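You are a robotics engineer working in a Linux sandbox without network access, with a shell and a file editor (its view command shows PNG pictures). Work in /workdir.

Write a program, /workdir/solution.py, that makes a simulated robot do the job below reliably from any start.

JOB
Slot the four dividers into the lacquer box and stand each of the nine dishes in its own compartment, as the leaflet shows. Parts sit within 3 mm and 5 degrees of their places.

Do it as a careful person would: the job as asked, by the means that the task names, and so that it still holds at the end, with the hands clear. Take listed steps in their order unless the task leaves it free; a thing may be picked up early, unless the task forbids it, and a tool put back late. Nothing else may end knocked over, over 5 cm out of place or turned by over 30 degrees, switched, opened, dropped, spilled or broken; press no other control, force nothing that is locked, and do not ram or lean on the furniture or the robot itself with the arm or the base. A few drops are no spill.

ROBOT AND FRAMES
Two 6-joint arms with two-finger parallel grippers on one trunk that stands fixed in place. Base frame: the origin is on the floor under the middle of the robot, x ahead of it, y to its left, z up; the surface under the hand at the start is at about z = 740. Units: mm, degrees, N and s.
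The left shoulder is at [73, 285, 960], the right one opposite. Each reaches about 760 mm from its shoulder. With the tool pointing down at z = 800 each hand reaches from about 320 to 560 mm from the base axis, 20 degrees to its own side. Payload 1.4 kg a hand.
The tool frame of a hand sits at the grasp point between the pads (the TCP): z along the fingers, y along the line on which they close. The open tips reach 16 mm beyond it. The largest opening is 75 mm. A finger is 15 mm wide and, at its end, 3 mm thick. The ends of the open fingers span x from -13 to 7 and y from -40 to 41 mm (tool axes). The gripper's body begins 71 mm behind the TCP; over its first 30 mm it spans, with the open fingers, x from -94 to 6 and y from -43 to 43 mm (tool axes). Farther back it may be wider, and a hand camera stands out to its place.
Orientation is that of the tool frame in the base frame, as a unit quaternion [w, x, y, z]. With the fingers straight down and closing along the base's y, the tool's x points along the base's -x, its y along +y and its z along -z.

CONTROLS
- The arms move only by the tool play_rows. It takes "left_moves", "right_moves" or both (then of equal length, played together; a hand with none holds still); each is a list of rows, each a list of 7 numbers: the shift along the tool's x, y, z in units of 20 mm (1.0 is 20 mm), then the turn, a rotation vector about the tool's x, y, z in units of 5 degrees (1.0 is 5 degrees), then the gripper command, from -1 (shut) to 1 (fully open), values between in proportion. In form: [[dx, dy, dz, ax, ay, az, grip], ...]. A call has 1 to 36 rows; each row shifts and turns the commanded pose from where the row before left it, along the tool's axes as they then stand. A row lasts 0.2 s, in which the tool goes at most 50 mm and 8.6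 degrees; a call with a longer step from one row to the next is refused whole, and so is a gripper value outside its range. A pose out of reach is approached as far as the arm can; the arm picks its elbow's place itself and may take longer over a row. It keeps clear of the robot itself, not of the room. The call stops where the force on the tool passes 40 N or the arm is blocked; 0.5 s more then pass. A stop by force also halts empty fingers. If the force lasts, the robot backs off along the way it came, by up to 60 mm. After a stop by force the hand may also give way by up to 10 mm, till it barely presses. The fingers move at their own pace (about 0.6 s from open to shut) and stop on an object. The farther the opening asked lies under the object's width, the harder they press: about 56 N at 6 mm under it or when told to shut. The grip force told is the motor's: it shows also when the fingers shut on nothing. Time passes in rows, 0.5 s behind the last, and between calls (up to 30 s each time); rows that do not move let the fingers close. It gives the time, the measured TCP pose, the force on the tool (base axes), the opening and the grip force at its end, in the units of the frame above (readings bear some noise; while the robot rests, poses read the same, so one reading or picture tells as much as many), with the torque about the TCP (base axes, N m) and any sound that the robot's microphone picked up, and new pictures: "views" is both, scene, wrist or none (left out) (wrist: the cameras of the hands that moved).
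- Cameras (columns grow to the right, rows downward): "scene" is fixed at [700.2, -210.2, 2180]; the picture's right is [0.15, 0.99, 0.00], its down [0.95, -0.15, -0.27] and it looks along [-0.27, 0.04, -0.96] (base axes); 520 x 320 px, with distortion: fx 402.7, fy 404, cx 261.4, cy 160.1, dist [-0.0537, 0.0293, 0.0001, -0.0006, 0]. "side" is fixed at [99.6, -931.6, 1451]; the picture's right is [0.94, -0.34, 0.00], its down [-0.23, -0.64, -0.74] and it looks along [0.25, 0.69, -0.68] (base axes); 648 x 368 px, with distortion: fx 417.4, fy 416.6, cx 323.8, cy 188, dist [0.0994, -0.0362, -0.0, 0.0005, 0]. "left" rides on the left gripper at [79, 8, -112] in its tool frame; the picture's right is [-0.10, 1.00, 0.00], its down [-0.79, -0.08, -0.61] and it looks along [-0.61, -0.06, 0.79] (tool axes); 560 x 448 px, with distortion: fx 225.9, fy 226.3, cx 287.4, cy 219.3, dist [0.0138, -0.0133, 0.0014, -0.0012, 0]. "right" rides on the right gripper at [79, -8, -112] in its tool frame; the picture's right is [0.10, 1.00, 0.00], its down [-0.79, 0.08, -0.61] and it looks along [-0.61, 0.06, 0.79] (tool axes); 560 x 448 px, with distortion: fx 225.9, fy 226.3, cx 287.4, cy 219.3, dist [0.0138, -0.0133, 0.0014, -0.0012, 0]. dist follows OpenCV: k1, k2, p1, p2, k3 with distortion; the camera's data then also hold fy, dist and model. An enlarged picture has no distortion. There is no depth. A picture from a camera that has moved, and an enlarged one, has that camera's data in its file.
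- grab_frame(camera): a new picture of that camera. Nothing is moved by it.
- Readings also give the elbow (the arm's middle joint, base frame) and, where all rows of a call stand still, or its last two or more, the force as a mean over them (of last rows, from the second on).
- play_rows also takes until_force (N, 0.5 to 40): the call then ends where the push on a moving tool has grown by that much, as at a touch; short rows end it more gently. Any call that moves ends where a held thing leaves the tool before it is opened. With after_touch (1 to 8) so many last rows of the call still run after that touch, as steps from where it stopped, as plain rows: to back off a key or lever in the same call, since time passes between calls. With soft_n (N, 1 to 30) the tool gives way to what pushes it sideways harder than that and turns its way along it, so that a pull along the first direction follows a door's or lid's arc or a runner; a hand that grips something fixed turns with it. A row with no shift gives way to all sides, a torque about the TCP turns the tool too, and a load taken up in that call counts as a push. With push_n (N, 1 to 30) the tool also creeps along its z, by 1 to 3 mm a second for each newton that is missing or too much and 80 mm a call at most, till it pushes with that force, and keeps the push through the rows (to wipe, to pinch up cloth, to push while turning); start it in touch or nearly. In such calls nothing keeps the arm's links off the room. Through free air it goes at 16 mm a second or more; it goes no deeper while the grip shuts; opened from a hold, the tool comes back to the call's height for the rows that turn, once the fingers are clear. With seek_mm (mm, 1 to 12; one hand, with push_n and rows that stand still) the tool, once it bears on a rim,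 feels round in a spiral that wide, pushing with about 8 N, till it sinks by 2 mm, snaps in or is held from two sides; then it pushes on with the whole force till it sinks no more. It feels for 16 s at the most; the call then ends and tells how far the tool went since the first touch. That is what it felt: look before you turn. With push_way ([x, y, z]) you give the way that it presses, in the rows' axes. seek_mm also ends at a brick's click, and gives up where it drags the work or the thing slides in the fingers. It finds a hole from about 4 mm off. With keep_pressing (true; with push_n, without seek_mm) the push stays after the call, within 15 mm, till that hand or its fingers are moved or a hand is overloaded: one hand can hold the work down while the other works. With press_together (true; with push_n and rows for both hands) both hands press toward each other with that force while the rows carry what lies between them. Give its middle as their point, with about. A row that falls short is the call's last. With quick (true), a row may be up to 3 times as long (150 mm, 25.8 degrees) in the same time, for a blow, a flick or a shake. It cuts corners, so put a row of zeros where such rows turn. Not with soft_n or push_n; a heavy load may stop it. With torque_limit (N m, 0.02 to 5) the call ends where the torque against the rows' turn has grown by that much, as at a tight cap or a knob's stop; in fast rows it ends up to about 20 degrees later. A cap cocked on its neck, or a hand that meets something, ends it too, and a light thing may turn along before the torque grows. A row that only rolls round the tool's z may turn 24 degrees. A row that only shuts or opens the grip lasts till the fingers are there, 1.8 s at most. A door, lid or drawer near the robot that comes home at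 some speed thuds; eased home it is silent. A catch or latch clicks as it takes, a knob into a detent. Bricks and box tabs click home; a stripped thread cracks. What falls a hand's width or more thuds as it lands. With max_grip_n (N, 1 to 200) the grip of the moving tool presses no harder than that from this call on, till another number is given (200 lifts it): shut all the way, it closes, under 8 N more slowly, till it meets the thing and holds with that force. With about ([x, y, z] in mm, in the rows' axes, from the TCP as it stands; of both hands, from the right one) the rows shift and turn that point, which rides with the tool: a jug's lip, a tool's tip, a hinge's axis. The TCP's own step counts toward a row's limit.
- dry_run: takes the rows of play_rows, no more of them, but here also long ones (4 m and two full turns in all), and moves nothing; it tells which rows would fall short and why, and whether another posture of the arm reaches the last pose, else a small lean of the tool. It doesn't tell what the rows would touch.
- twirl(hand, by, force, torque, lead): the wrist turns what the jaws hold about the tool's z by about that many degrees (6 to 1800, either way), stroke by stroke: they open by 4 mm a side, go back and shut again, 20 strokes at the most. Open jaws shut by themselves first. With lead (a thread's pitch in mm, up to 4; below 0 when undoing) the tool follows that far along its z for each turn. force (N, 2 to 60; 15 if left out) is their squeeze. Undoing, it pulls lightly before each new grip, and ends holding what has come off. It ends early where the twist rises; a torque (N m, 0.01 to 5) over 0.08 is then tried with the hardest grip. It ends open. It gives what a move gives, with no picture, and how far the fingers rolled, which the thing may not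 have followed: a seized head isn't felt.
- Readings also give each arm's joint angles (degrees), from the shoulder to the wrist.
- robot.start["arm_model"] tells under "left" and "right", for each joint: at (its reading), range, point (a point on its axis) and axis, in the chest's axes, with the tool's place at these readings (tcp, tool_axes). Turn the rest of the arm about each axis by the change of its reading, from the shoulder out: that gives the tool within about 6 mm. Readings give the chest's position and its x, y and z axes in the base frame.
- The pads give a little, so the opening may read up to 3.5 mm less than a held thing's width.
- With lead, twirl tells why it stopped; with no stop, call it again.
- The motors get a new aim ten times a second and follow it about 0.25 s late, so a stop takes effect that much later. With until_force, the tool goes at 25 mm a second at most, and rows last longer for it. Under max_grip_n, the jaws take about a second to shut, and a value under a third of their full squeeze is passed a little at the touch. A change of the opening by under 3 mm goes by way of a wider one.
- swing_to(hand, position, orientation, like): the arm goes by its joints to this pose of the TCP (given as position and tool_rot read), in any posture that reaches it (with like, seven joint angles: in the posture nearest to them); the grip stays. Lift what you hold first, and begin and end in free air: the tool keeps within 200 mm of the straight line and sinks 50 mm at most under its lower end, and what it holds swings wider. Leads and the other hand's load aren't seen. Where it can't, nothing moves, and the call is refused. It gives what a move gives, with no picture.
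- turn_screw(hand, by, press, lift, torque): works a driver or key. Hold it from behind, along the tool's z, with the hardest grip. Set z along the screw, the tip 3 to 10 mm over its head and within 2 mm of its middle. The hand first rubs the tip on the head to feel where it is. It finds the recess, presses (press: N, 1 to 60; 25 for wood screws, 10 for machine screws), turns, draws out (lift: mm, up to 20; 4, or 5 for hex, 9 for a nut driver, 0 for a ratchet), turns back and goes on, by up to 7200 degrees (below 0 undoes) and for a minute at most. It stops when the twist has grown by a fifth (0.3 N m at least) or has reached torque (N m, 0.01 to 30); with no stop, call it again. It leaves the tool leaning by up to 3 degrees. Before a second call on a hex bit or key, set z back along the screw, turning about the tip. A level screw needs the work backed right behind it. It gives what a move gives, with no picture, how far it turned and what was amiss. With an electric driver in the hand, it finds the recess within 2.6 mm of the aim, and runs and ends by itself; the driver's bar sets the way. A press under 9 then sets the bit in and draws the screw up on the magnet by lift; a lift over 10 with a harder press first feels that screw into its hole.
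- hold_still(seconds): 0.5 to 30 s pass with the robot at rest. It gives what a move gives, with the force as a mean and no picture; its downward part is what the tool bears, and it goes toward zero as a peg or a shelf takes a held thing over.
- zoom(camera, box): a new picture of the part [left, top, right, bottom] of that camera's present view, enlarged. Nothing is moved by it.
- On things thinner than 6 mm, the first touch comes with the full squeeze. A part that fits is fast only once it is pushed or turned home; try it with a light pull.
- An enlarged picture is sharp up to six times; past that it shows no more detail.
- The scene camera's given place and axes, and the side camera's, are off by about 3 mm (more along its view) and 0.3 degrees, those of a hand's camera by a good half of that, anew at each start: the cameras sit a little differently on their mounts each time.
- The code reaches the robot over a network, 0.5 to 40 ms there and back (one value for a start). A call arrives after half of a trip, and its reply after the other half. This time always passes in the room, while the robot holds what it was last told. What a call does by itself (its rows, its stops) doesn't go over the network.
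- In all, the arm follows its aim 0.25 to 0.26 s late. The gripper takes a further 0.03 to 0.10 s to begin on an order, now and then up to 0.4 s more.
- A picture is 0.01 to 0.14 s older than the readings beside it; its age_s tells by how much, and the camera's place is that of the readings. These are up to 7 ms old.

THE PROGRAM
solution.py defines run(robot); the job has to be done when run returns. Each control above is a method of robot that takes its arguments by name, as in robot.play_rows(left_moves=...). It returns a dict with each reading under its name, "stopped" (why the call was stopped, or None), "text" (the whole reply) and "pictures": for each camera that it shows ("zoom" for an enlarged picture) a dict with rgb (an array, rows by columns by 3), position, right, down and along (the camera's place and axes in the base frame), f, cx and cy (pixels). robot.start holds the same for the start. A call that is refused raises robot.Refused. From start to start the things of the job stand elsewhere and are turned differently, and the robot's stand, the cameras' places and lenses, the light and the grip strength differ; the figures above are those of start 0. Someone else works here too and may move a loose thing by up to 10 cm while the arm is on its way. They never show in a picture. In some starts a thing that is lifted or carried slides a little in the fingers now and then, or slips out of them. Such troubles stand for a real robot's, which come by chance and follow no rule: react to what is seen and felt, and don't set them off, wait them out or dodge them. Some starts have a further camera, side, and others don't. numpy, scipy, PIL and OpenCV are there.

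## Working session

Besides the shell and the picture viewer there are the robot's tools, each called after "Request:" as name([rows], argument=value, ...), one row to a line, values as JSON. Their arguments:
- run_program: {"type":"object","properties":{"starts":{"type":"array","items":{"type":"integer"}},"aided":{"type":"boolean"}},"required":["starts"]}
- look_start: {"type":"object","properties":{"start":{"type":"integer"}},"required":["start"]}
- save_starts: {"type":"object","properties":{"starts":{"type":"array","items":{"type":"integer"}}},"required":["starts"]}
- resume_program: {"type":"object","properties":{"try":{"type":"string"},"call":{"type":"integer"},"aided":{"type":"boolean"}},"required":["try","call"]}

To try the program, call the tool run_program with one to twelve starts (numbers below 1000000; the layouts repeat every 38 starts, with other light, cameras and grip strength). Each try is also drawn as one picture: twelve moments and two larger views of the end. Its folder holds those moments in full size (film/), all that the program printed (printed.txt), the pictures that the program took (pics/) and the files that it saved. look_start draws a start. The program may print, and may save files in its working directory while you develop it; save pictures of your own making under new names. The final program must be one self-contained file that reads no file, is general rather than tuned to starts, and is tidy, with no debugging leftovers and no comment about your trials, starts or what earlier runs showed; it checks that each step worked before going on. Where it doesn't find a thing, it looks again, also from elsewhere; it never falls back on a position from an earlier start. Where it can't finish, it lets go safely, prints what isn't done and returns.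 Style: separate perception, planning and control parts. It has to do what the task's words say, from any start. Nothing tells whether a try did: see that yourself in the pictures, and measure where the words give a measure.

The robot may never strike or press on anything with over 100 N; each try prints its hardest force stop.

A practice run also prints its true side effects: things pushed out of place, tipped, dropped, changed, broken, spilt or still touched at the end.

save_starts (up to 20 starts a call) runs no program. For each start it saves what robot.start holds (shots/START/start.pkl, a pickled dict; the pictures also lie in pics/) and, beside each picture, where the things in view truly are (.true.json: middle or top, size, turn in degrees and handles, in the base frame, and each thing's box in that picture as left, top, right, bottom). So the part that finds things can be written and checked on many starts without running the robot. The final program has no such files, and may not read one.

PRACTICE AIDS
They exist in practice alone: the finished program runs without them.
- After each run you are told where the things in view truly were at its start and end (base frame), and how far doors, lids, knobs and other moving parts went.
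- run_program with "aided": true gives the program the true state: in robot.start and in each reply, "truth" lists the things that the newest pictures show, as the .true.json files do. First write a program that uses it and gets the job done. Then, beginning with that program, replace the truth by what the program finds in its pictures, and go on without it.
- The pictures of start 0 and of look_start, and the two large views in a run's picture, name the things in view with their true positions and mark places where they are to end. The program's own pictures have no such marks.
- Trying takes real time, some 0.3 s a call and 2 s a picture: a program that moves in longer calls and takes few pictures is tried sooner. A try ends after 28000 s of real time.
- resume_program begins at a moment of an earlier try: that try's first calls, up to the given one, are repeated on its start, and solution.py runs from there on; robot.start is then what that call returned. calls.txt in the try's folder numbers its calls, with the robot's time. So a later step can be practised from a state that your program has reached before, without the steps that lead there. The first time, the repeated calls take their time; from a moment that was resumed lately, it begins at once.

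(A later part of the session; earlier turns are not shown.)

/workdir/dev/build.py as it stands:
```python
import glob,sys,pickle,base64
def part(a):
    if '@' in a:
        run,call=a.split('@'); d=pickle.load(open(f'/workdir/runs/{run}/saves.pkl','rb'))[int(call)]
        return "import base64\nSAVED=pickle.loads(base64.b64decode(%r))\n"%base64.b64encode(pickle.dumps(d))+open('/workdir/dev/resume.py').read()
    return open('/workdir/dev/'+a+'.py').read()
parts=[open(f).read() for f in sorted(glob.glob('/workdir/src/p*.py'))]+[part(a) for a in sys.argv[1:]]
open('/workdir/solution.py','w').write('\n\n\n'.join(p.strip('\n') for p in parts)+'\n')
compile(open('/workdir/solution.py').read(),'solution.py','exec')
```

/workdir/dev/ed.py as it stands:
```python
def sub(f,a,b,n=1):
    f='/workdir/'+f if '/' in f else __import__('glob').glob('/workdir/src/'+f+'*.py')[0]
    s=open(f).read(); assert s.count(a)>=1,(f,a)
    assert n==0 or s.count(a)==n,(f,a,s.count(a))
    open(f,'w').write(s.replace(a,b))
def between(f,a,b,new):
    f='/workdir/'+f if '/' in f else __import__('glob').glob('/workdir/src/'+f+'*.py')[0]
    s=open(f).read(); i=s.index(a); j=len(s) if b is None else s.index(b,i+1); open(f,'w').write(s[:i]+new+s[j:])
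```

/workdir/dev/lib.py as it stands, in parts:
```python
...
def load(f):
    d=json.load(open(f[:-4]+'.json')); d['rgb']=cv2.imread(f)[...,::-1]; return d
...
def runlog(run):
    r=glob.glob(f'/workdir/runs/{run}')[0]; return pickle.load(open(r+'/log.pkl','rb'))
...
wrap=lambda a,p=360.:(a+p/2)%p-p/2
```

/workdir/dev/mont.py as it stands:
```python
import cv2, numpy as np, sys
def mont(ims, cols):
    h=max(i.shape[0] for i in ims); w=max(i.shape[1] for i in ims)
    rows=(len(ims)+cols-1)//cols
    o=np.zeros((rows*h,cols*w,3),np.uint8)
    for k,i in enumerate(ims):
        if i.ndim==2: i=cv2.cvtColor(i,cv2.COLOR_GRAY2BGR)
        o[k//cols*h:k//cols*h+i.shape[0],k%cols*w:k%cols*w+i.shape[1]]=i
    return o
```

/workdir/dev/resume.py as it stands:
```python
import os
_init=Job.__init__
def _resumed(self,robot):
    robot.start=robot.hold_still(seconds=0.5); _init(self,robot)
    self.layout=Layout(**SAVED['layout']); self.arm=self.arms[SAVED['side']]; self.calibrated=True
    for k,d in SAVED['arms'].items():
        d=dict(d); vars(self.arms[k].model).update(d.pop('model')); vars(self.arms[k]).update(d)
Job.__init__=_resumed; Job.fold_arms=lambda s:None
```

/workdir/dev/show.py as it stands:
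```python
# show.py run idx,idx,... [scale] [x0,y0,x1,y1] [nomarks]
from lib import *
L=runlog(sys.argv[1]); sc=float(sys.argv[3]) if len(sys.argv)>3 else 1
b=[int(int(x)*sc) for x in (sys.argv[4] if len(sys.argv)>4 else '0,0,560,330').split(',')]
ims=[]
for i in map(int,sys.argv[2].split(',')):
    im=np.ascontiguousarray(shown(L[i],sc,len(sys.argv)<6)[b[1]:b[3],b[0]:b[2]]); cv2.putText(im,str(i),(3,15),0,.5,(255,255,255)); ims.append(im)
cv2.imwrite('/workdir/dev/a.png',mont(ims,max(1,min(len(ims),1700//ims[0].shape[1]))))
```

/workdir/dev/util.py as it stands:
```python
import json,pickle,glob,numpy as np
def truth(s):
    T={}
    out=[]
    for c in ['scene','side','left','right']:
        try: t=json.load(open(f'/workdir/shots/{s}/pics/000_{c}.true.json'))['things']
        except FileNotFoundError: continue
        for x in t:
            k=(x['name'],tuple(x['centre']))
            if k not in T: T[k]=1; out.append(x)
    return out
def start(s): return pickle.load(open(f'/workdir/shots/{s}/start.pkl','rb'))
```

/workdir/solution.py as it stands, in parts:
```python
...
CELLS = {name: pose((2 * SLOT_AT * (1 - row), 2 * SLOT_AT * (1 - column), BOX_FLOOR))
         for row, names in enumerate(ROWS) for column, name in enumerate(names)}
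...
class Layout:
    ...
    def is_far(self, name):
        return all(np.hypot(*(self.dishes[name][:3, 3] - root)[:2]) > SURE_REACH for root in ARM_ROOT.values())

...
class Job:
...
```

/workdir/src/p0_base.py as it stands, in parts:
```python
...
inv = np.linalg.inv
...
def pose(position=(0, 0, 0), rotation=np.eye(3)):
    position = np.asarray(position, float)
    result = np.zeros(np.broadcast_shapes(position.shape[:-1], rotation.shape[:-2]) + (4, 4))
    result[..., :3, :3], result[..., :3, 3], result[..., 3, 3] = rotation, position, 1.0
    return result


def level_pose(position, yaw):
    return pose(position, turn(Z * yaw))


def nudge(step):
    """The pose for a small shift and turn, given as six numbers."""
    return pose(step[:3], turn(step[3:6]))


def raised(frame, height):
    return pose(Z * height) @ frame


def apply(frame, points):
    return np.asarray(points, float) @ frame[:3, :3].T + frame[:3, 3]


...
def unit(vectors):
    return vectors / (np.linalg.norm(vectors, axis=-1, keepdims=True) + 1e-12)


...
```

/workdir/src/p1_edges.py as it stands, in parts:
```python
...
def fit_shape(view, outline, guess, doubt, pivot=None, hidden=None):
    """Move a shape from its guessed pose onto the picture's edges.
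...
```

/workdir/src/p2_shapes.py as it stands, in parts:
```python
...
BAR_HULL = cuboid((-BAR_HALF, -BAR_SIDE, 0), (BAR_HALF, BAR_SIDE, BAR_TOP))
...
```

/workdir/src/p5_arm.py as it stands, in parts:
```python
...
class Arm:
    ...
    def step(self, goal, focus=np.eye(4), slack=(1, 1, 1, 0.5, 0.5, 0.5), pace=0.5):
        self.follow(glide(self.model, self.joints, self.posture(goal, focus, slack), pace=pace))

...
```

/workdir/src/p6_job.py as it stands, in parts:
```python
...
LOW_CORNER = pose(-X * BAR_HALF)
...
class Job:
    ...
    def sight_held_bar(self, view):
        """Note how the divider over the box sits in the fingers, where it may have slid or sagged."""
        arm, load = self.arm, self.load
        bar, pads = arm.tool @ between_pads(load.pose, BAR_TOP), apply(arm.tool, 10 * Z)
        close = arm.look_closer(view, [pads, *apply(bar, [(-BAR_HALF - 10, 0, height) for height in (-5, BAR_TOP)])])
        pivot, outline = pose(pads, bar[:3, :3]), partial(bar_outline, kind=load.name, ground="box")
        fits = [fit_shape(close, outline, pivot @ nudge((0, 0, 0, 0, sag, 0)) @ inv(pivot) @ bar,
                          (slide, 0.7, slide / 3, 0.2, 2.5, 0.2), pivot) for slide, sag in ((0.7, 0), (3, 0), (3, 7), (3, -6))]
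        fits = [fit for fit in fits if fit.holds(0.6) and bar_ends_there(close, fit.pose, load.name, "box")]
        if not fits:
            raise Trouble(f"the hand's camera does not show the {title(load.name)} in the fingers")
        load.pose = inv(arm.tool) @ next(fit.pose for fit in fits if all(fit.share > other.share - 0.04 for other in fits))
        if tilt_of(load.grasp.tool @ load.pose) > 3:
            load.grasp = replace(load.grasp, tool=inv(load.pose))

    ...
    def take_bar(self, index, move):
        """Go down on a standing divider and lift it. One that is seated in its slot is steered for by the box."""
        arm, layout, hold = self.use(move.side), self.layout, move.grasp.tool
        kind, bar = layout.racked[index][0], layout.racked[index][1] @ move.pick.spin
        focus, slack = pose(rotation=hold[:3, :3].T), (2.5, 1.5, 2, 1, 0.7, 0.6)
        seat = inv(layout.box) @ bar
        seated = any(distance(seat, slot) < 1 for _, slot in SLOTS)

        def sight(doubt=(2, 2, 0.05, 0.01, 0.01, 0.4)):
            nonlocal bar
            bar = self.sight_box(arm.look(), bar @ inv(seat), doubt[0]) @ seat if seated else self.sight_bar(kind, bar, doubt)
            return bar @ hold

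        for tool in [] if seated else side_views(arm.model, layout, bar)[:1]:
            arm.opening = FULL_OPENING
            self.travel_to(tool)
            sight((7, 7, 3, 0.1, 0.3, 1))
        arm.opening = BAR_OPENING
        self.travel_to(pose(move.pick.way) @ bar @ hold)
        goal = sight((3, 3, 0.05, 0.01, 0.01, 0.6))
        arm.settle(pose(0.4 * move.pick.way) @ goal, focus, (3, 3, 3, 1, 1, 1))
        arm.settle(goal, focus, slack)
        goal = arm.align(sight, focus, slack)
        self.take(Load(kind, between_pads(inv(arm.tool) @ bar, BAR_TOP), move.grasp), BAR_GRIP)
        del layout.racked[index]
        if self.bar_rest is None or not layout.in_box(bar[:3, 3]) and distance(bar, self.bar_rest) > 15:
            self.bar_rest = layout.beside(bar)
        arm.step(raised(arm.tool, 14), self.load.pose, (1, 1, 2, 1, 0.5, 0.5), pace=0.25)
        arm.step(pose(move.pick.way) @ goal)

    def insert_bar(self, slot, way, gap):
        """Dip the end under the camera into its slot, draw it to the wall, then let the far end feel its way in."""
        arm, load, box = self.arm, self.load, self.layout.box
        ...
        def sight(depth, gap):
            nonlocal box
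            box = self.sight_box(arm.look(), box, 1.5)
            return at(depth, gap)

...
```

```bash
cd /workdir; L=$(grep -n "PLAN rake" runs/042_start72/printed.txt | head -1 | cut -d: -f1); sed -n "$((L+130)),$((L+260))p" runs/042_start72/printed.txt | tr -s ' ' | cut -c1-150 | grep -v " bar \| box " | head -90; cd dev; python3 show.py 042_start72 63,64,67,72 1
```

```text
PUT_ASIDE
TROUBLE c305 there is no place within reach for the black divider [408. -9. 803.] 4.0
Setback: there is no place within reach for the black divider
DELIVER_BAR black c319
 step [ 1.51 3.59 5.23 -12.58 -3.21 0.61] miss [-1.05 -0.2 -2.47 -0.22 0.37 0.01] F [ 0. -1. -1.]
 step [ 0.02 -0.27 -0.01 0.19 -0.27 -0.1 ] miss [-0.56 -0.39 -0.67 -0.23 0.19 -0.22] F [ 0. 0. -1.]
 step [ 0.4 0.78 0. -0.58 0.07 0.1 ] miss [-0.93 -0.06 -1.64 -0.54 0.45 0.09] F [-0. 0. -0.]
 step [ 0.16 -0.17 0. 0.09 -0.19 -0.12] miss [-1.19 0.87 -0.43 -0.49 0.31 0.05] F [-0. 0. 0.]
 step [-0.14 -0.01 -0.01 -0.11 0.02 0.11] miss [-0.21 0.16 -0.18 -0.49 0.22 -0.01] F [-1. -1. 0.]
 step [ 0.06 0.97 -0.2 -0.9 -0.22 0.1 ] miss [ 1.66 1.32 4.45 -0.6 -0.01 0.07] F [ 0. -1. 1.]
 step [ 0.6 0.13 -0.18 0.32 -1. -0.29] miss [ 4.67 3. 7.79 -1.07 -0.26 -0.2 ] F [-1. -2. 2.]
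 step [-0.77 -1.81 -0.04 2.08 1.5 -0.1 ] miss [-0.53 0.71 0.26 -0.29 0.58 0.02] F [-0. -0. 0.]
 INSERTED False
PUT_ASIDE
TROUBLE c334 there is no place within reach for the black divider [408. -8. 803.] 4.0
Setback: there is no place within reach for the black divider
DELIVER_BAR black c348
PUT_ASIDE
TROUBLE c348 there is no place within reach for the black divider [ -29. -695. 1043.] 4.0
Setback: there is no place within reach for the black divider
DELIVER_BAR black c360
 step [ 0.97 3.61 4.28 -11.12 -2.69 1. ] miss [-0.76 -1.92 -1.09 -0.26 0.5 -0.02] F [-0. 1. -1.]
 step [ 0.11 0.08 -0.1 -0.19 -0.22 -0. ] miss [-0.08 -1. -0.75 -0.24 0.24 -0.07] F [-0. -1. 0.]
 step [ 0.12 0.72 -0.11 -0.3 0.02 -0.29] miss [ 0.32 -0.62 -1.2 -0.28 0.46 -0.17] F [-0. -0. -1.]
 step [ 0.06 1.29 0.02 -1.59 -0.01 0.01] miss [ 2.01 0.82 0.85 -0.12 0.24 -0.14] F [ 0. -0. 0.]
 step [ 0.91 -0.19 -0.02 0.79 -1.18 0.19] miss [ 3.6 2.28 5.09 -1.25 0.15 0.09] F [-1. -2. 1.]
 step [-0.56 -1.91 -0.1 1.9 0.51 -0. ] miss [ 0.18 -0.51 -0.24 -0.87 0.33 -0.08] F [0. 0. 0.]
 INSERTED False
 step [ 0.97 5.19 3.82 -13.59 -3.41 1.62] miss [-0.15 -0.29 -2.87 -0.09 0.37 -0.1 ] F [ 0. 0. -2.]
 step [-0.18 -0.31 -0.02 -0.1 0.09 0.28] miss [ 1.81 -0.72 -0.39 0. 0.07 -0.05] F [ 0. 1. -1.]
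 step [ 0.1 0.01 0. 0.28 -0.2 -0. ] miss [ 0.77 -1.24 -0.89 -0.29 0.22 -0.09] F [-0. -1. -0.]
 step [ 0.2 1.1 -0.07 -0.38 0.01 -0.28] miss [-0.31 -1.46 -4.09 -0.59 0.69 -0.17] F [ 0. 0. -1.]
 step [-0. -0.51 -0.01 -0.2 0.1 0.29] miss [ 1.69 -0.08 -0. -0.3 0.18 0.05] F [ 0. 0. -0.]
 step [ 0.22 0.01 -0.01 -0.01 -0.49 -0.09] miss [ 1.31 0.39 0.24 -0.49 -0.03 -0.12] F [-1. -1. 1.]
 step [-0.06 -0.02 -0.02 0.09 0.38 -0.02] miss [ 1. 0.82 0.05 -0.31 0.18 0.08] F [-1. -1. 0.]
 step [ 0.2 -0.03 0.19 -0.11 -0.41 0.01] miss [ 0.64 0.28 -0.42 -0.56 0.06 -0.1 ] F [-1. -1. -0.]
 step [ 0.21 0.03 -0.06 0.13 0. 0. ] miss [ 0.13 0.66 -0.49 -0.65 0.19 0.04] F [ 0. -1. 0.]
 step [ 0.1 1.61 -0. -0.9 -0.01 0.01] miss [-1.5 -0.19 -1.66 -1.12 0.72 0.16] F [ 0. -1. 0.]
 step [ 0.63 0.03 0.02 0.71 -0.99 -0.2 ] miss [ 1.98 0.04 0.71 -1.97 0.86 -0.01] F [ 1. -1. 0.]
 step [ 0.18 2.15 -0.32 -1.61 -0.59 0.1 ] miss [ 3.16 -0.26 1.14 -2.53 0.76 -0.31] F [-1. -1. 0.]
 step [-1.68 -0.37 -0.1 1.29 3.81 -1.61] miss [ 0.84 -1.39 0.9 0.28 -0.23 -0.28] F [-1. 0. 0.]
 INSERTED True
 grip 14.0 -> 14.0
 step [-0.01 -9.79 -1.49 10.71 0.04 0.1 ] miss [-2.5 0.99 -0.35 -0.25 -0.42 0.19] F [-1. -1. 0.]
INSPECT_BAR black c396
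SEARCH_DISH fish cake c398
EXAMINE fish cake c410
 STRAY #112 fish cake [ 736.33 -457.97 768. ] (array([ 734.23, -462.6 , 762.03]), 0, array([ 0., -0., 1.])) [740.0, -462.0, 760.0] 0
 PLAN spin 0 right lean 45 cost 13.3 firm 1 yaw -40 at [ 0. 0. 26.] via None
 PLAN spin 0 right lean 45 cost 13.3 firm 1 yaw -40 at [ 0. 0. 26.] via None
FETCH_DISH black bean c412
 #113 c414 dish 0.91/157 [ 3.2 -2.99 -2.62 -0.47 -0.5 -0.01]
 step [-0.63 3.69 -0.02 -3.01 0.71 0.4 ] miss [-0.02 1.39 -1.57 -0.12 0.71 0.21] F [-1. -0. 0.]
 step [-0.08 4.48 -0.03 -4.11 -0.32 -0.61] miss [ 1.37 0.54 -0.01 -0.02 0.96 -0.53] F [ 1. 0. -0.]
 #114 c417 dish 0.87/158 [-1.01 -0.43 -0.19 -0.28 1.04 -0.02]
 grip 0 -> 50.2
 step [ 0.16 -8.01 0.19 7. -0.11 0.5 ] miss [-0.12 1.15 -1.14 0.22 0.05 -0.13] F [ 2. 0. -0.]
DELIVER_DISH black bean c419
 #115 c421 dish 0.85/157 [ 0.16 -0.12 -0.55 -0.19 1.64 0. ]
 step [ 0.02 2.14 -0.09 -2.7 0.02 -0.7 ] miss [-1.83 0.33 -3.6 0.22 0.51 0.1 ] F [-3. -2. -1.]
 step [ 0.04 -0.03 -0.11 0. 0.08 0.2 ] miss [-1.08 0.77 -2.54 0.11 0.37 0.34] F [-2. -1. -1.]
 step [ 0.1 2.73 0.21 -2.91 -0.39 -0.1 ] miss [ 0.41 0.49 1.82 -0.09 0.42 0.09] F [ 3. 2. -1.]
 #116 c425 dish 0.79/85 [ 0.08 0. 0.07 -0. -0.15 0. ]
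 #116 c425 dish 0.81/85 [ 0.01 0. 0.07 -0. -0.13 0. ]
 #116 c425 dish 0.80/84 [ 0.02 -0. 1. -0. 0.01 0. ]
 #116 c425 dish 0.80/85 [ 0.01 0. 0.05 -0. -0.14 0. ]
 #116 c425 dish 0.81/85 [ 0.01 0. 0.1 -0. -0.13 0. ]
 #116 c425 dish 0.80/85 [ 0.01 0. 0.07 -0. -0.14 0. ]
 #116 c425 dish 0.80/85 [ 0.01 0. 0.07 -0. -0.13 0. ]
 #116 c425 dish 0.81/85 [ 0.01 0. -0.83 -0. -0.32 0. ]
 #116 c425 dish 0.81/84 [ 0.02 -0. 1.89 -0. 0.21 0. ]
 step [ 0. 0.76 0. -0.49 0.39 0. ] miss [-0.33 -0.17 0.04 0.05 0.74 0.01] F [-1. -1. -0.]
 #117 c427 dish 0.85/85 [ 0.09 0. 0.14 -0. -0.27 0. ]
 grip 61.0 -> 61.2
 step [ 0.01 -4.66 -2.99 7.5 0.02 0.08] miss [-1.67 0.12 -0.97 -0.02 -0.16 -0.1 ] F [-2. -1. -0.]
 #118 c430 dish 1.00/94 [ 2.81 -0.31 0.1 0.08 0.24 0. ]
 STOOD black bean [2.41 1.26 0.09] 0.3 true [2.32 0.68]
 PLAN spin 0 left lean 30 cost 8.8 firm 1 yaw -29 at [ 0. 0. 26.] via None
FETCH_DISH black bean c430
 #119 c435 dish 1.00/101 [-1.02 0.4 -0.75 0.53 0.32 0.02]
 step [-0.1 2.22 0.3 -1.92 0.62 0.19] miss [ 0.39 -0.38 -1.78 0.25 0.58 -0.01] F [ 5. -2. -1.]
 step [-0.02 1.38 4.38 -6.01 -0.3 0.1 ] miss [-2.49 -1.84 -1.12 -0.05 0.32 -0.1 ] F [ 3. -1. -0.]
```

View /workdir/dev/a.png

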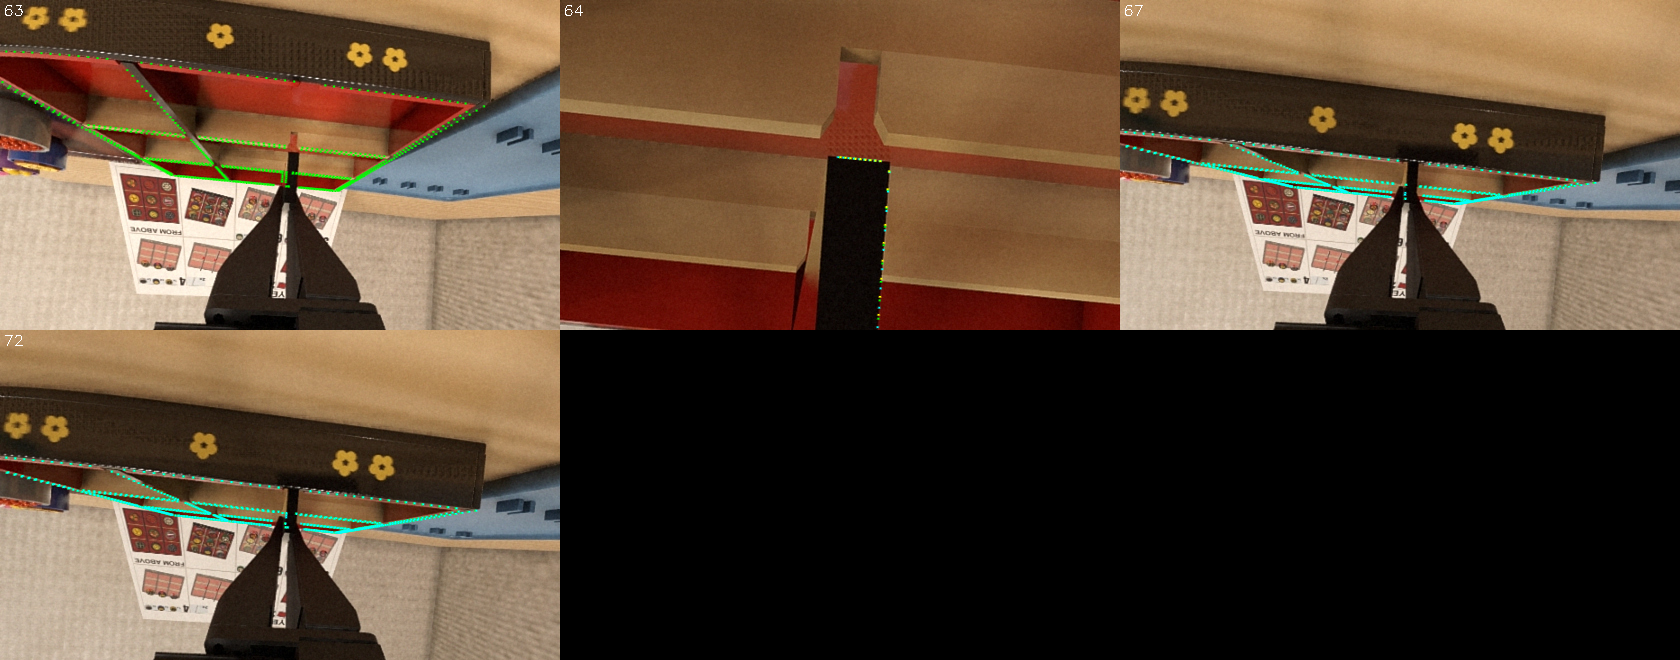

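```bash
cd /workdir/dev; cat lib.py; cat t62.py | head -40; python3 - <<'E'
from lib import *
L=runlog('042_start72')
for t in L[66]['truth']:
    if 'black div' in t['name'] or 'box' in t['name']: print(t)
E
```

```text
import glob,sys,pickle,json,time
sys.path.insert(0,'/workdir/dev')
from mont import mont
import util
for _f in sorted(glob.glob('/workdir/src/p*.py')): exec(compile(open(_f).read(),_f,'exec'))
np.set_printoptions(precision=2,suppress=True,linewidth=180)
def rpose(r,s):
    q=r[s+'_tool_rot']; return pose(r[s+'_position'],Rotation.from_quat(list(q[1:])+[q[0]]).as_matrix())
def draw(view,sets,mask=None,scale=1):
    im=np.ascontiguousarray(view.rgb[...,::-1].astype(np.uint8))
    if mask is not None: im[cv2.morphologyEx(mask,cv2.MORPH_GRADIENT,np.ones((2,2)))>0]=(255,0,255)
    im=cv2.resize(im,None,fx=scale,fy=scale,interpolation=cv2.INTER_CUBIC)
    for (fn,T),col in zip(sets,[(0,255,0),(255,255,0),(0,255,255),(255,0,0)]*9):
        p=view.project(apply(T,fn(apply(inv(T),view.pose[:3,3]))[:,0])); p=p[view.shows(p)]
        for u in (p+.5)*scale-.5: cv2.circle(im,tuple(np.round(u*8).astype(int)),4,col,-1,cv2.LINE_AA,3)
    return im
def load(f):
    d=json.load(open(f[:-4]+'.json')); d['rgb']=cv2.imread(f)[...,::-1]; return d
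def truths(run):
    L=pickle.load(open(run+'/log.pkl','rb')); return L
def surveys():
    import os
    for r in sorted(glob.glob('/workdir/runs/010_*')+glob.glob('/workdir/runs/008_*')):
        s=int(r.split('start')[1]); f=f'/workdir/dev/cache/mosaic{s}.pkl'
        if not os.path.exists(f):
            L=pickle.load(open(r+'/log.pkl','rb')); v=stitched(View(L['scene']),[View(t) for t in L['tiles']],3)
            os.makedirs('/workdir/dev/cache',exist_ok=True); pickle.dump(packed(v),open(f,'wb'))
        yield s,View(pickle.load(open(f,'rb'))),util.truth(s)
def packed(v):
    r,d,a,p=v.pose[:3].T
    return dict(rgb=v.rgb.clip(0,255).astype(np.uint8),position=p,right=r,down=d,along=a,f=v.focal[0],fy=v.focal[1],cx=v.centre[0],cy=v.centre[1],dist=v.distortion)
def runlog(run):
    r=glob.glob(f'/workdir/runs/{run}')[0]; return pickle.load(open(r+'/log.pkl','rb'))
def unpack(e):
    d=dict(e['view']); d['rgb']=cv2.imdecode(d['png'],1)[...,::-1]; v=View(d)
    if e['wrist']: v.hidden=v.covered([PLATE_HULL,*gripper_solids(e['tool'],e['width']+1)],2)
    return v
def shown(e,scale=1,marks=True):
    v=unpack(e); im=draw(v,[(partial(globals()[f['name']],**f['kw']),f['pose']) for f in e['fits'][-(3 if e['wrist'] else 40):] if f['name'] in globals() and marks],None,scale); return im
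wrap=lambda a,p=360.:(a+p/2)%p-p/2
import glob,re,collections,sys
for r in sorted(sum((glob.glob('/workdir/runs/'+a+'*') for a in sys.argv[1:]),[])):
    pl=[];bar=False;out=[]
    for l in open(r+'/printed.txt'):
        if l.startswith('FETCH_BAR'): pl=[];bar=True;kind=l.split()[1][0]+l.split()[2]
        if l.startswith('FETCH_DISH'): bar=False
        m=re.match(r' PLAN (spin \d+ )?(\w+) lean (-?\d+) cost (\S+).*at \[ *(\S+)',l)
        if m and bar: pl.append((float(m[4]),int(m[3]),m[2][0],m[5]))
        if l.startswith('DELIVER_BAR'): bar=False; out.append('%s %s %s %s '%(kind,*min(pl)[1:]))
        if l.startswith(' INSERTED') and pl: out[-1]+='+' if 'True' in l else 'X'
    out=[o for o in out if 'X' in o]
    if out: print(r[14:],out)
{'name': 'lacquer box', 'centre': [506.0, -43.0, 755.0], 'size': [246.0, 246.0, 30.0], 'yaw': 97.0, 'tilt': 0, 'foot_top_z': [740.0, 770.0]}
{'name': 'black divider', 'centre': [511.0, -82.0, 758.0], 'size': [237.0, 5.0, 23.0], 'yaw': 7.0, 'tilt': 0, 'foot_top_z': [747.0, 770.0]}
{'name': 'black divider', 'centre': [500.0, -3.0, 794.0], 'size': [237.0, 5.0, 23.0], 'yaw': 7.0, 'tilt': 3, 'foot_top_z': [775.0, 812.0]}
```

```bash
cd /workdir; sed -n 1,75p src/p0_base.py; sed -n 1,75p src/p2_shapes.py
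```

```text
"""Fill the New Year box: four dividers into their slots, then nine dishes into their compartments.

The fixed camera gives the layout of the table. The hand cameras give the true pose of the hand, the box and
the held part, by fitting the known shapes to edges in the picture, and every fine move is closed over them.
Lengths are in mm, angles in degrees, poses are 4 x 4 matrices.
"""
import itertools
from dataclasses import dataclass, field, replace
from functools import partial

import cv2
import numpy as np
from scipy.optimize import least_squares
from scipy.sparse.csgraph import dijkstra
from scipy.spatial.transform import Rotation

# ======================================================================================================
# The parts, the robot and plain geometry
# ======================================================================================================

TABLE_Z, TRAY_Z = 740.0, 744.0
WORK_AREA = ((60, -720), (980, 620))
WALL_Y = 660.0                              # the wall on the robot's left is no nearer than this

# The box's frame lies in the middle of its underside, with x toward the back row.
BOX_OUTER, BOX_INNER, BOX_LINER = 122.55, 119.2, 115.7
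BOX_TOP, BOX_FLOOR = 30.0, 7.0
SLOT_AT, SLOT_HALF = 39.5, 2.8

# A divider's frame lies in the middle of its lower edge, with x along it.
BAR_HALF, BAR_SIDE, BAR_TOP = 118.5, 2.5, 23.0
NOTCH_MOUTH = 4.9
BAR_CLIP = ((78, -7, 0), (100, 7, 9))       # the tray holds each end in such a clip

# A dish's frame lies in the middle of its foot.
DISH_RADIUS, DISH_MOUTH, DISH_RIM, DISH_TOP = 25.7, 22.7, 35.5, 40.0
DISH_HIP, DISH_FOOT = (24.3, 7.7), (19.0, 0.2)      # radius and height of the wall's lower edge and of the foot ring
DISH_MIDDLE = np.array([0.0, 0.0, 26.0])            # where the pads take it
DISH_WEIGHT = 0.8
FALLEN = 8.0                                        # tilted by more than this, it does not stand on its foot

# The leaflet's frame lies in the middle of its lower edge, with x toward its back.
LEAFLET_HALF, LEAFLET_LENGTH, LEAFLET_LEAN = 210.0, 297.0, 27.0

# The arm: first axis, shoulder offset, upper arm, forearm (with its crank), wrist link and wrist centre to TCP.
ARM_ROOT = {"left": np.array([60.0, 300.0, 960.0]), "right": np.array([60.0, -300.0, 960.0])}
SHOULDER, UPPER_ARM, FOREARM, CRANK, WRIST = 20.0, 264.0, 252.24, 13.76, 74.0
WRIST_TO_TCP = np.array([44.0, 0.0, 166.33])
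JOINT_MIN = np.array([-148.0, -88.0, CRANK, -88.0, -88.0, -118.0])
JOINT_MAX = np.array([148.0, 118.0, 175.0, 88.0, 88.0, 118.0])
TOOL_DOWN = np.diag([-1.0, 1.0, -1.0])
FULL_OPENING = 75.0
HAND_CAMERA = np.array([82.0, 0.0, -116.0])
ARM_PLATE = ((-65, -420, 833), (166, 420, 893))     # the arms stand on it; the robot keeps 9 mm clear of it

# A finger in sections, from its tip up: z, least x and thickness. Its edge toward the camera is straight.
FINGER = np.array([[16, -6, 3], [0, -22, 6], [-20, -45, 12], [-45, -95, 21], [-57, -95, 24]], float)
FINGER_FRONT = 6.5

X, Y, Z = np.eye(3)
inv = np.linalg.inv


def turn(vector):
    """Rotation matrices from rotation vectors."""
    return Rotation.from_rotvec(np.array(vector, float), degrees=True).as_matrix()


def turn_of(matrix):
    """The rotation vector of a rotation or a pose."""
    return Rotation.from_matrix(np.array(matrix[..., :3, :3])).as_rotvec(degrees=True)


def pose(position=(0, 0, 0), rotation=np.eye(3)):
    position = np.asarray(position, float)
BAR_CONTRAST = {("plain", "tray"): WOODINESS, ("plain", "box"): LIGHTNESS,
                ("black", "tray"): -BLUENESS, ("black", "box"): -REDNESS}
BAR_BLOOM = {"plain": 0.1, "black": -0.03}      # a light thing looks a little wider than it is, a dark one narrower


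def box_outline(eye, filled=()):
    """The rim and the slots, and the top edges of the dividers that are in; filled lists (kind, pose)."""
    edges = []
    pieces = ((-113, -SLOT_AT - 7), (-SLOT_AT + 7, SLOT_AT - 7), (SLOT_AT + 7, 113))
    for quarter in range(4):
        wall = level_pose((0, 0, 0), 90 * quarter)
        lines = [edge_line((BOX_OUTER, -119, BOX_TOP), (BOX_OUTER, 119, BOX_TOP), X, LIGHTNESS, 4)
                 ] if eye @ wall[:3, 0] < BOX_OUTER else []
        lines += [edge_line((BOX_INNER, a, BOX_TOP), (BOX_INNER, b, BOX_TOP), -X, REDNESS, 4) for a, b in pieces]
        for slot in (-SLOT_AT, SLOT_AT):
            mouth = apply(wall, (BOX_LINER, slot, 0))
            free = all(abs(apply(inv(frame), mouth)[1]) > 5 for _, frame in filled)
            if free and BOX_LINER - eye @ wall[:3, 0] > 0.2 * eye[2]:
                lines += [edge_line((BOX_LINER, slot + side * SLOT_HALF, 10), (BOX_LINER, slot + side * SLOT_HALF, 25),
                                    side * Y, GLOW) for side in (-1, 1)]
        edges.append(moved_edges(wall, np.concatenate(lines)))
    for kind, frame in filled:
        across = apply(inv(frame), eye)[1]
        for side in (-1, 1):
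            if kind == "plain" or side * across < BAR_SIDE:
                toward, measure = (-side * Y, LIGHTNESS) if kind == "plain" else (side * Y, REDNESS)
                edges += [moved_edges(frame, edge_line((a, side * BAR_SIDE, BAR_TOP), (b, side * BAR_SIDE, BAR_TOP),
                                                       toward, measure, 4)) for a, b in pieces]
    return np.concatenate(edges)


def bar_outline(eye, kind, ground):
    """A divider's silhouette against the tray or the box, and the edges of its top face.

    Black lacquer mirrors the ground where it is seen at a grazing angle, and is as dark as its top where it is not.
    """
    contrast = BAR_CONTRAST[kind, ground]
    half, middle = np.array([BAR_HALF, BAR_SIDE + BAR_BLOOM[kind], BAR_TOP / 2]), Z * BAR_TOP / 2
    edges = []
    for first, second in itertools.combinations((X, -X, Y, -Y, -Z, Z), 2):
        along = np.cross(first, second)
        seen = [(eye - middle) @ face > half @ np.abs(face) for face in (first, second)]
        crease = all(seen) and second[2] > 0
        if along.any() and (seen[0] != seen[1] or crease):
            centre, reach = middle + half * (first + second), (half - 0.8) * along
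            line = edge_line(centre - reach, centre + reach, -first if seen[1] else -second,
                             ANY_CHANGE if crease else contrast, np.abs(along) @ (2.5, 0.4, 1.5))
            facing = unit(eye - line[:, 0]) @ (first if seen[0] else second)
            edges.append(line if kind == "plain" else line[facing < 0.35 if crease else facing > 0.15])
    edges = np.concatenate(edges)
    in_notch = (np.abs(np.abs(edges[:, 0, 0]) - SLOT_AT) < NOTCH_MOUTH) & ((edges[:, 0, 2] > 1) == (kind == "plain"))
    return edges[~in_notch]


def bar_ends_there(view, bar, kind, ground):
    """Whether the divider's colour stops at its near end. Its long edges fit as well when it lies farther along."""
    inside = np.linspace((3 - BAR_HALF, 0, BAR_TOP), (8 - BAR_HALF, 0, BAR_TOP), 5)
    end_face_shows = apply(inv(bar), view.pose[:3, 3])[0] < -BAR_HALF
    beyond = inside - 11 * X - Z * BAR_TOP * end_face_shows
    on, off = np.median(view.colours(view.project(apply(bar, np.stack([inside, beyond])))), 1)
    return (on - off) @ BAR_CONTRAST[kind, ground] > 12


def dish_outline(eye, sunk=False):
    """Both edges of a dish's rim, as far as the food leaves them free, and its silhouette unless it is sunk in the box."""
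    outward, aside = circle(72), np.hypot(*eye[:2]) + 1
    along, ahead = np.cross(Z, outward), outward @ eye
    steepness, behind = (eye[2] - DISH_RIM) / aside, -ahead / aside

    def arc(radius, height, shown):
        return edge_samples(outward * radius + Z * height, along, outward - Z, ANY_CHANGE)[shown]

    lip = DISH_RIM + np.clip(1 - steepness, 0, 0.9)     # it is rounded, so its outline lies higher when seen from the side
    edges = [arc(DISH_RADIUS, lip, behind < max(0.6 * steepness, -0.2)),
             arc(DISH_MOUTH, DISH_RIM, (behind < 0.4 * steepness - 0.1) & (steepness > 0))]
```

```bash
cd /workdir/dev; cat > t74.py <<'E'
from lib import *
L=runlog(sys.argv[1]); 
for i in range(int(sys.argv[2]),int(sys.argv[3])):
    e=L[i]; F=[f for f in e['fits'] if f['name']=='box_outline']
    if not e['wrist'] or not F or e['held'] is None: continue
    b=[t for t in e['truth'] if 'box' in t['name']][0]; d=max([t for t in e['truth'] if 'divider' in t['name'] and 'tray' not in t['name']],key=lambda t:t['centre'][2])
    B=level_pose((*b['centre'][:2],740),wrap(b['yaw'],90)); c=apply(inv(B),d['centre'])
    s=''
    for f in F[:2]:
        o=inv(f['pose'])@e['tool']@e['held']; s+=' | %.3f %s foot %.1f top %.1f'%(f['share'],apply(o,11.5*Z)-c,apply(o,BAR_HULL)[:,2].min()+740-d['foot_top_z'][0],apply(o,BAR_HULL)[:,2].max()+740-d['foot_top_z'][1])
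    print(i,'true',c.round(1),d['foot_top_z'],s,'held',inv(e['held'])[:3,3])
E
python3 t74.py 042_start72 60 111 | tr -s ' '
```

```text
63 true [ 1.4 36.1 72. ] [800.0, 824.0] | 0.864 [ 0.38 -0.31 -0.7 ] foot -0.3 top -1.1 held [-84.58 0. 22.82]
65 true [-0.2 39.3 57. ] [779.0, 815.0] | 0.818 [ 2.45 0.4 -1.26] foot -0.9 top -1.6 | 0.812 [ 2.6 0.34 -1.28] foot -0.9 top -1.6 held [-85.31 -0.2 22.7 ]
66 true [-1.1 40.4 54. ] [775.0, 812.0] | 0.792 [ 2.23 -0.56 -1.59] foot -0.1 top -2.1 | 0.788 [ 2.42 -0.64 -1.62] foot -0.1 top -2.1 held [-85.31 -0.2 22.7 ]
67 true [-1.3 38.4 44. ] [765.0, 804.0] | 0.745 [ 2.33 -0.14 -0.6 ] foot -0.3 top -1.9 | 0.746 [ 2.78 -0.4 -0.64] foot -0.4 top -1.9 held [-85.31 -0.2 22.7 ]
68 true [-0.5 37.3 75. ] [804.0, 827.0] | 0.880 [ 0.83 0.34 -1.13] foot -2.3 top -0.9 held [-85.31 -0.2 22.7 ]
70 true [ 0.8 39.2 56. ] [777.0, 815.0] | 0.812 [ 2.38 0.09 -1.96] foot -0.6 top -3.3 | 0.808 [ 2.54 0.01 -1.99] foot -0.7 top -3.3 held [-85.57 -0.18 22.69]
71 true [ 0.8 39.2 54. ] [775.0, 812.0] | 0.797 [ 2.14 0.04 -2.04] foot -0.4 top -2.7 | 0.794 [ 2.32 -0.08 -2.08] foot -0.4 top -2.7 held [-85.57 -0.18 22.69]
72 true [-1.3 38.4 46. ] [766.0, 806.0] | 0.729 [ 2.79 -0.5 -1.45] foot 0.2 top -3.1 | 0.722 [ 3.16 -0.79 -1.49] foot 0.2 top -3.2 held [-85.57 -0.18 22.69]
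73 true [-0.3 38.3 77. ] [806.0, 829.0] | 0.880 [ 1.86 -0.27 -1.4 ] foot -2.8 top -1.0 held [-85.57 -0.18 22.69]
75 true [-2.3 38.6 53. ] [776.0, 811.0] | 0.812 [ 3.58 0.29 -0.07] foot -0.3 top -0.8 | 0.810 [ 3.77 0.21 -0.1 ] foot -0.4 top -0.8 held [-85.86 -0.31 22.76]
76 true [-3.2 39.7 54. ] [776.0, 812.0] | 0.796 [ 3.09 0.37 -1.28] foot -0.7 top -1.9 | 0.795 [ 3.28 0.27 -1.31] foot -0.7 top -1.9 held [-85.86 -0.31 22.76]
77 true [-2.8 42.7 49. ] [770.0, 809.0] | 0.789 [ 2.6 -0.23 -0.81] foot -0.6 top -2.1 | 0.793 [ 2.91 -0.37 -0.85] foot -0.6 top -2.1 held [-85.86 -0.31 22.76]
79 true [-3.7 35.7 70. ] [797.0, 823.0] | 0.848 [ 1.99 -0.43 -1.21] foot -1.9 top -0.6 | 0.848 [ 2.01 -0.44 -1.22] foot -1.9 top -0.6 held [-85.86 -0.31 22.76]
81 true [-1.1 40.4 54. ] [778.0, 811.0] | 0.820 [ 3.77 -0.26 -0.24] foot -1.2 top -0.3 | 0.820 [ 3.93 -0.34 -0.28] foot -1.2 top -0.3 held [-87.03 -0.44 22.9 ]
82 true [-2.3 38.6 50. ] [774.0, 806.0] | 0.791 [ 4.33 0.56 -0.04] foot -0.6 top 0.6 | 0.782 [ 4.5 0.46 -0.07] foot -0.7 top 0.5 held [-87.03 -0.44 22.9 ]
83 true [-4.8 42.9 47. ] [770.0, 804.0] | 0.783 [ 4.47 -0.32 -0.45] foot -1.0 top 0.1 | 0.783 [ 4.72 -0.47 -0.48] foot -1.0 top 0.0 held [-87.03 -0.44 22.9 ]
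84 true [-0.2 39.3 79. ] [807.0, 830.0] | 0.869 [ 2.97 -0.02 -0.89] foot -0.8 top 0.0 held [-87.03 -0.44 22.9 ]
86 true [-1.3 38.4 58. ] [778.0, 818.0] | 0.801 [ 2.38 0.53 -3.86] foot -0.7 top -7.0 | 0.798 [ 2.6 0.44 -3.9 ] foot -0.7 top -7.1 held [-86.18 -0.3 23.44]
87 true [-3.3 38.7 54. ] [774.0, 815.0] | 0.796 [ 3.03 -0.12 -3.38] foot -0.4 top -7.4 | 0.786 [ 3.24 -0.26 -3.41] foot -0.4 top -7.4 held [-86.18 -0.3 23.44]
88 true [-4.4 37.8 55. ] [774.0, 815.0] | 0.792 [ 3.79 0.31 -4.04] foot -0.1 top -7.0 | 0.785 [ 4.03 0.16 -4.08] foot -0.1 top -7.0 held [-86.18 -0.3 23.44]
89 true [-5.7 44. 50. ] [770.0, 811.0] | 0.777 [ 2.95 -0.85 -3.32] foot -0.5 top -7.1 | 0.766 [ 3.25 -0.96 -3.35] foot -0.6 top -7.1 held [-86.18 -0.3 23.44]
91 true [-0.3 38.3 73. ] [801.0, 826.0] | 0.862 [ 2.1 0.38 -3.75] foot -7.3 top -1.2 held [-86.18 -0.3 23.44]
93 true [-1.7 35.5 57. ] [778.0, 817.0] | 0.801 [ 2.6 0.85 -2.87] foot -1.0 top -5.7 | 0.793 [ 2.8 0.75 -2.9 ] foot -1.1 top -5.7 held [-86.32 -0.44 23.37]
94 true [-4.1 40.8 54. ] [774.0, 814.0] | 0.788 [ 3.45 -0.33 -2.81] foot -0.1 top -5.5 | 0.781 [ 3.66 -0.46 -2.84] foot -0.2 top -5.5 held [-86.32 -0.44 23.37]
95 true [-4.1 40.8 51. ] [770.0, 812.0] | 0.774 [ 2.98 1.23 -3.16] foot -0.4 top -5.9 | 0.771 [ 3.32 1.1 -3.19] foot -0.5 top -5.9 held [-86.32 -0.44 23.37]
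98 true [-1.4 37.5 69. ] [789.0, 828.0] | 0.856 [2.96 1.76 1.23] foot 6.6 top -3.1 held [-86.32 -0.44 23.37]
100 true [-0.6 36.3 52. ] [780.0, 804.0] | 0.804 [2.44 1.38 2.31] foot -2.9 top 7.6 | 0.803 [2.63 1.28 2.28] foot -3.0 top 7.5 held [-85.28 -0.33 23.38]
101 true [-1.4 37.5 47. ] [775.0, 799.0] | 0.801 [2.77 1.31 2.27] foot -2.5 top 7.0 | 0.794 [2.95 1.2 2.24] foot -2.5 top 7.0 held [-85.28 -0.33 23.38]
102 true [-4.1 40.8 42. ] [770.0, 794.0] | 0.753 [2.52 0.98 2.36] foot -3.0 top 7.7 | 0.746 [2.92 0.74 2.32] foot -3.0 top 7.7 held [-85.28 -0.33 23.38]
103 true [ 0.7 38.2 72. ] [793.0, 831.0] | 0.864 [1.25 1.19 1.72] foot 7.3 top -3.9 held [-85.28 -0.33 23.38]
105 true [ 7.5 36.4 55. ] [780.0, 810.0] | 0.804 [-3.4 0.81 -0.64] foot -3.0 top 1.7 | 0.805 [-3.23 0.69 -0.67] foot -3.0 top 1.6 held [-80.39 0.16 23.92]
106 true [ 6.9 39.5 52. ] [777.0, 807.0] | 0.794 [-3.09 0.7 -0.79] foot -3.1 top 1.5 | 0.795 [-2.92 0.54 -0.81] foot -3.1 top 1.5 held [-80.39 0.16 23.92]
107 true [ 5.6 37.6 52. ] [777.0, 807.0] | 0.804 [-2.28 1.08 -0.82] foot -3.3 top 1.7 | 0.799 [-2.12 0.92 -0.85] foot -3.3 top 1.6 held [-80.39 0.16 23.92]
108 true [-0.2 39.3 39. ] [765.0, 792.0] | 0.698 [-2.68 0.36 -0.66] foot -2.6 top 2.3 | 0.700 [-2.18 0.08 -0.7 ] foot -2.7 top 2.3 held [-80.39 0.16 23.92]
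109 true [-0.2 39.3 22. ] [748.0, 776.0] | 0.681 [-1.88 -0.58 -0.28] foot 1.8 top -2.4 | 0.691 [-0.91 -1.48 -0.29] foot 1.9 top -2.5 held [-80.39 0.16 23.92]
```

```bash
cd /workdir/dev; python3 - <<'E'
from ed import *
sub('p6','''        arm.step(raised(arm.tool, 14), self.load.pose, (1, 1, 2, 1, 0.5, 0.5), pace=0.25)
''','''        arm.step(raised(arm.tool, 14), self.load.pose, (1, 1, 2, 1, 0.5, 0.5), pace=0.25)
        if seated:
            sight()
            self.load.pose = self.load.pose @ pose(X * (inv(arm.tool @ self.load.pose) @ bar)[0, 3])
''')
sub('p6','''"""Go down on a standing divider and lift it. One that is seated in its slot is steered for by the box."""''',
'''"""Go down on a standing divider and lift it. While one is in its slot, the box tells where it is."""''')
sub('p6','''        fits = [fit_shape(close, outline, pivot @ nudge((0, 0, 0, 0, sag, 0)) @ inv(pivot) @ bar,
                          (slide, 0.7, slide / 3, 0.2, 2.5, 0.2), pivot) for slide, sag in ((0.7, 0), (3, 0), (3, 7), (3, -6))]
''','''        steepness = unit(apply(inv(bar @ LOW_CORNER), view.pose[:3, 3]))[2]     # end on, a slide does not show
        fits = [fit_shape(close, outline, pivot @ nudge((0, 0, 0, 0, sag, 0)) @ inv(pivot) @ bar,
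                          (slide * steepness, 0.7, slide / 3, 0.2, 2.5, 0.2), pivot)
                for slide, sag in ((0.7, 0), (3, 0), (3, 7), (3, -6))]
''')
sub('p6','''        load.pose = inv(arm.tool) @ next(fit.pose for fit in fits if all(fit.share > other.share - 0.04 for other in fits))
''','''        best = max(fit.share - 2 / fit.count for fit in fits)
        load.pose = inv(arm.tool) @ next(fit.pose for fit in fits if fit.share > best - 0.03)
''')
E
sed -n '/^class Fit/,/^def best_fit/p' ../src/p1_edges.py; grep -h " bar [01]" ../runs/035_*/printed.txt | awk '{print $4}' | cut -d/ -f2 | sort -n | awk '{a[NR]=$1} END{for(i=1;i<=10;i++) printf "%s ", a[int(NR*(i-0.5)/10)]; print ""}'
```

```text
class Fit:
    pose: np.ndarray
    share: float        # of the edge samples in view, the part that lies on an edge of the picture
    count: int          # edge samples in view

    def holds(self, share, count=20):
        return self.share >= share and self.count >= count


def edge_candidates(view, pixels, normals, measures, reach, hidden, keep=5):
    """Offsets along each normal at which the picture has an edge of the right kind, and a weight for each."""
    steps = np.arange(-np.ceil(reach) - 1.5, np.ceil(reach) + 1.6, 0.5)
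    across = pixels[:, None] + steps[:, None] * normals[:, None]
    beside = normals[:, None, ::-1] * [1, -1]
    profile = sum(view.colours(across + k * beside) for k in (-1, 0, 1)) / 3
    slope = profile[:, 4:] - profile[:, :-4]
    strength = np.where(measures.any(1)[:, None], np.einsum("nsc,nc->ns", slope, measures),
                        0.7 * np.linalg.norm(slope, axis=2))
    before, here, after = strength[:, :-2], strength[:, 1:-1], strength[:, 2:]
    peaks = np.where((here >= before) & (here > after) & view.shows(across[:, 3:-3], hidden), here, 0)
    offsets = steps[3:-3] + 0.25 * (before - after) / np.minimum(before - 2 * here + after, -1e-6) * (peaks > 0)
    best = np.argsort(-peaks, axis=1)[:, :keep]
    peaks = np.maximum(np.take_along_axis(peaks, best, 1) - 3, 0)
    return np.take_along_axis(offsets, best, 1), peaks / (peaks + 8)


def anneal(starts, jacobian, offsets, weights, so_far, widths):
    """Pull each start onto the candidates by soft assignment; give the best step and each sample's support.

    Steps are in units of the guess's uncertainty, so the prior on the whole step is a unit normal.
    """
    steps = starts
    trust = min(1.0, 80 / len(jacobian))
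    pairs = (jacobian[:, :, None] * jacobian[:, None]).reshape(len(jacobian), -1)
    for width in widths:
        near = weights * np.exp(-0.5 * ((offsets - (steps @ jacobian.T)[..., None]) / width) ** 2)
        near *= trust / width ** 2 / (near.sum(-1, keepdims=True) + 0.15)
        normal = (near.sum(-1) @ pairs).reshape(-1, 6, 6) + np.eye(6)
        steps = np.linalg.solve(normal, ((near * offsets).sum(-1) @ jacobian - so_far)[..., None])[..., 0]
    support = (weights * np.exp(-0.5 * ((offsets - (steps @ jacobian.T)[..., None]) / (1.5 * widths[-1])) ** 2)).max(-1)
    best = np.argmax(2 * trust * support.sum(1) - 0.5 * ((steps + so_far) ** 2).sum(1))
    return steps[best], support[best]


def fit_shape(view, outline, guess, doubt, pivot=None, hidden=None):
    """Move a shape from its guessed pose onto the picture's edges.

    outline(eye) gives the shape's edge samples as seen from eye, both in the shape's frame. doubt tells how far
    the guess may be off, as a shift and a turn along the axes of pivot (the shape's own frame by default).
    """
    pivot = guess if pivot is None else pivot
    doubt, rest = np.asarray(doubt, float), inv(pivot) @ guess
    scatter = np.random.default_rng(0).normal(size=(48, 6)) * np.linspace(0, 1.6, 48)[:, None] ** 0.5
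    state, result = np.zeros(6), Fit(guess, 0.0, 0)

    def placed(amounts):
        return pivot @ nudge(amounts * doubt) @ rest

    for spread in (1.0, 0.2, 0.0):
        frame = placed(state)
        edges = outline(apply(inv(frame), view.pose[:3, 3]))
        edges = edges[view.shows(view.project(apply(frame, edges[:, 0])), hidden)]
        if len(edges) < 6:
            return Fit(guess, 0.0, len(edges))
        places, along, toward, measures = edges.transpose(1, 0, 2)
        pixels = view.project(apply(frame, places))
        normals = unit(view.project(apply(frame, places + 0.1 * along)) - pixels)[:, ::-1] * [1, -1]
        normals *= np.sign(((view.project(apply(frame, places + 0.1 * toward)) - pixels) * normals).sum(1))[:, None]
        jacobian = np.stack([((view.project(apply(placed(state + 0.01 * axis), places)) - pixels) * normals).sum(1)
                             for axis in np.eye(6)], 1) / 0.01
        unsure = spread * np.percentile(np.linalg.norm(jacobian, axis=1), 90)
        offsets, weights = edge_candidates(view, pixels, normals, measures, min(3 + 3 * unsure, 70), hidden)
        widths = np.geomspace(1 + 0.6 * unsure, 0.6 + 0.06 * unsure, 8 if spread else 4)
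        step, support = anneal(scatter[:48 if spread else 1] * spread, jacobian, offsets, weights, state, widths)
        state = state + step
        result = Fit(placed(state), float(np.mean(support > 0.2)), len(edges))
    return result


def best_fit(view, outline, guesses, doubt):
47 58 91 100 173 185 199 229 253 286 
```

```bash
cd /workdir/dev; python3 - <<'E'
from ed import *
sub('p6','''        best = max(fit.share - 2 / fit.count for fit in fits)
        load.pose = inv(arm.tool) @ next(fit.pose for fit in fits if fit.share > best - 0.03)
''','''        best = max(fit.share for fit in fits)
        load.pose = inv(arm.tool) @ next(fit.pose for fit in fits if fit.share > best - max(0.04, 3 / fit.count))
''')
E
cat > raketest.py <<'E'
_init=Job.__init__
def _i(self,*a):
    _init(self,*a); self.reached_for=set(CELLS)
Job.__init__=_i
_next=Job.next_step
def _n(self):
    if self.fetched and len(self.layout.filled)==4 and not self.unsure and not any(self.layout.is_far(n) for n in self.layout.dishes): raise RuntimeError('test over')
    return _next(self)
Job.next_step=_n
E
cd ..; python3 dev/build.py trace raketest; tail -12 solution.py
```

```text
    print(' '*3000)


_init=Job.__init__
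def _i(self,*a):
    _init(self,*a); self.reached_for=set(CELLS)
Job.__init__=_i
_next=Job.next_step
def _n(self):
    if self.fetched and len(self.layout.filled)==4 and not self.unsure and not any(self.layout.is_far(n) for n in self.layout.dishes): raise RuntimeError('test over')
    return _next(self)
Job.next_step=_n
```

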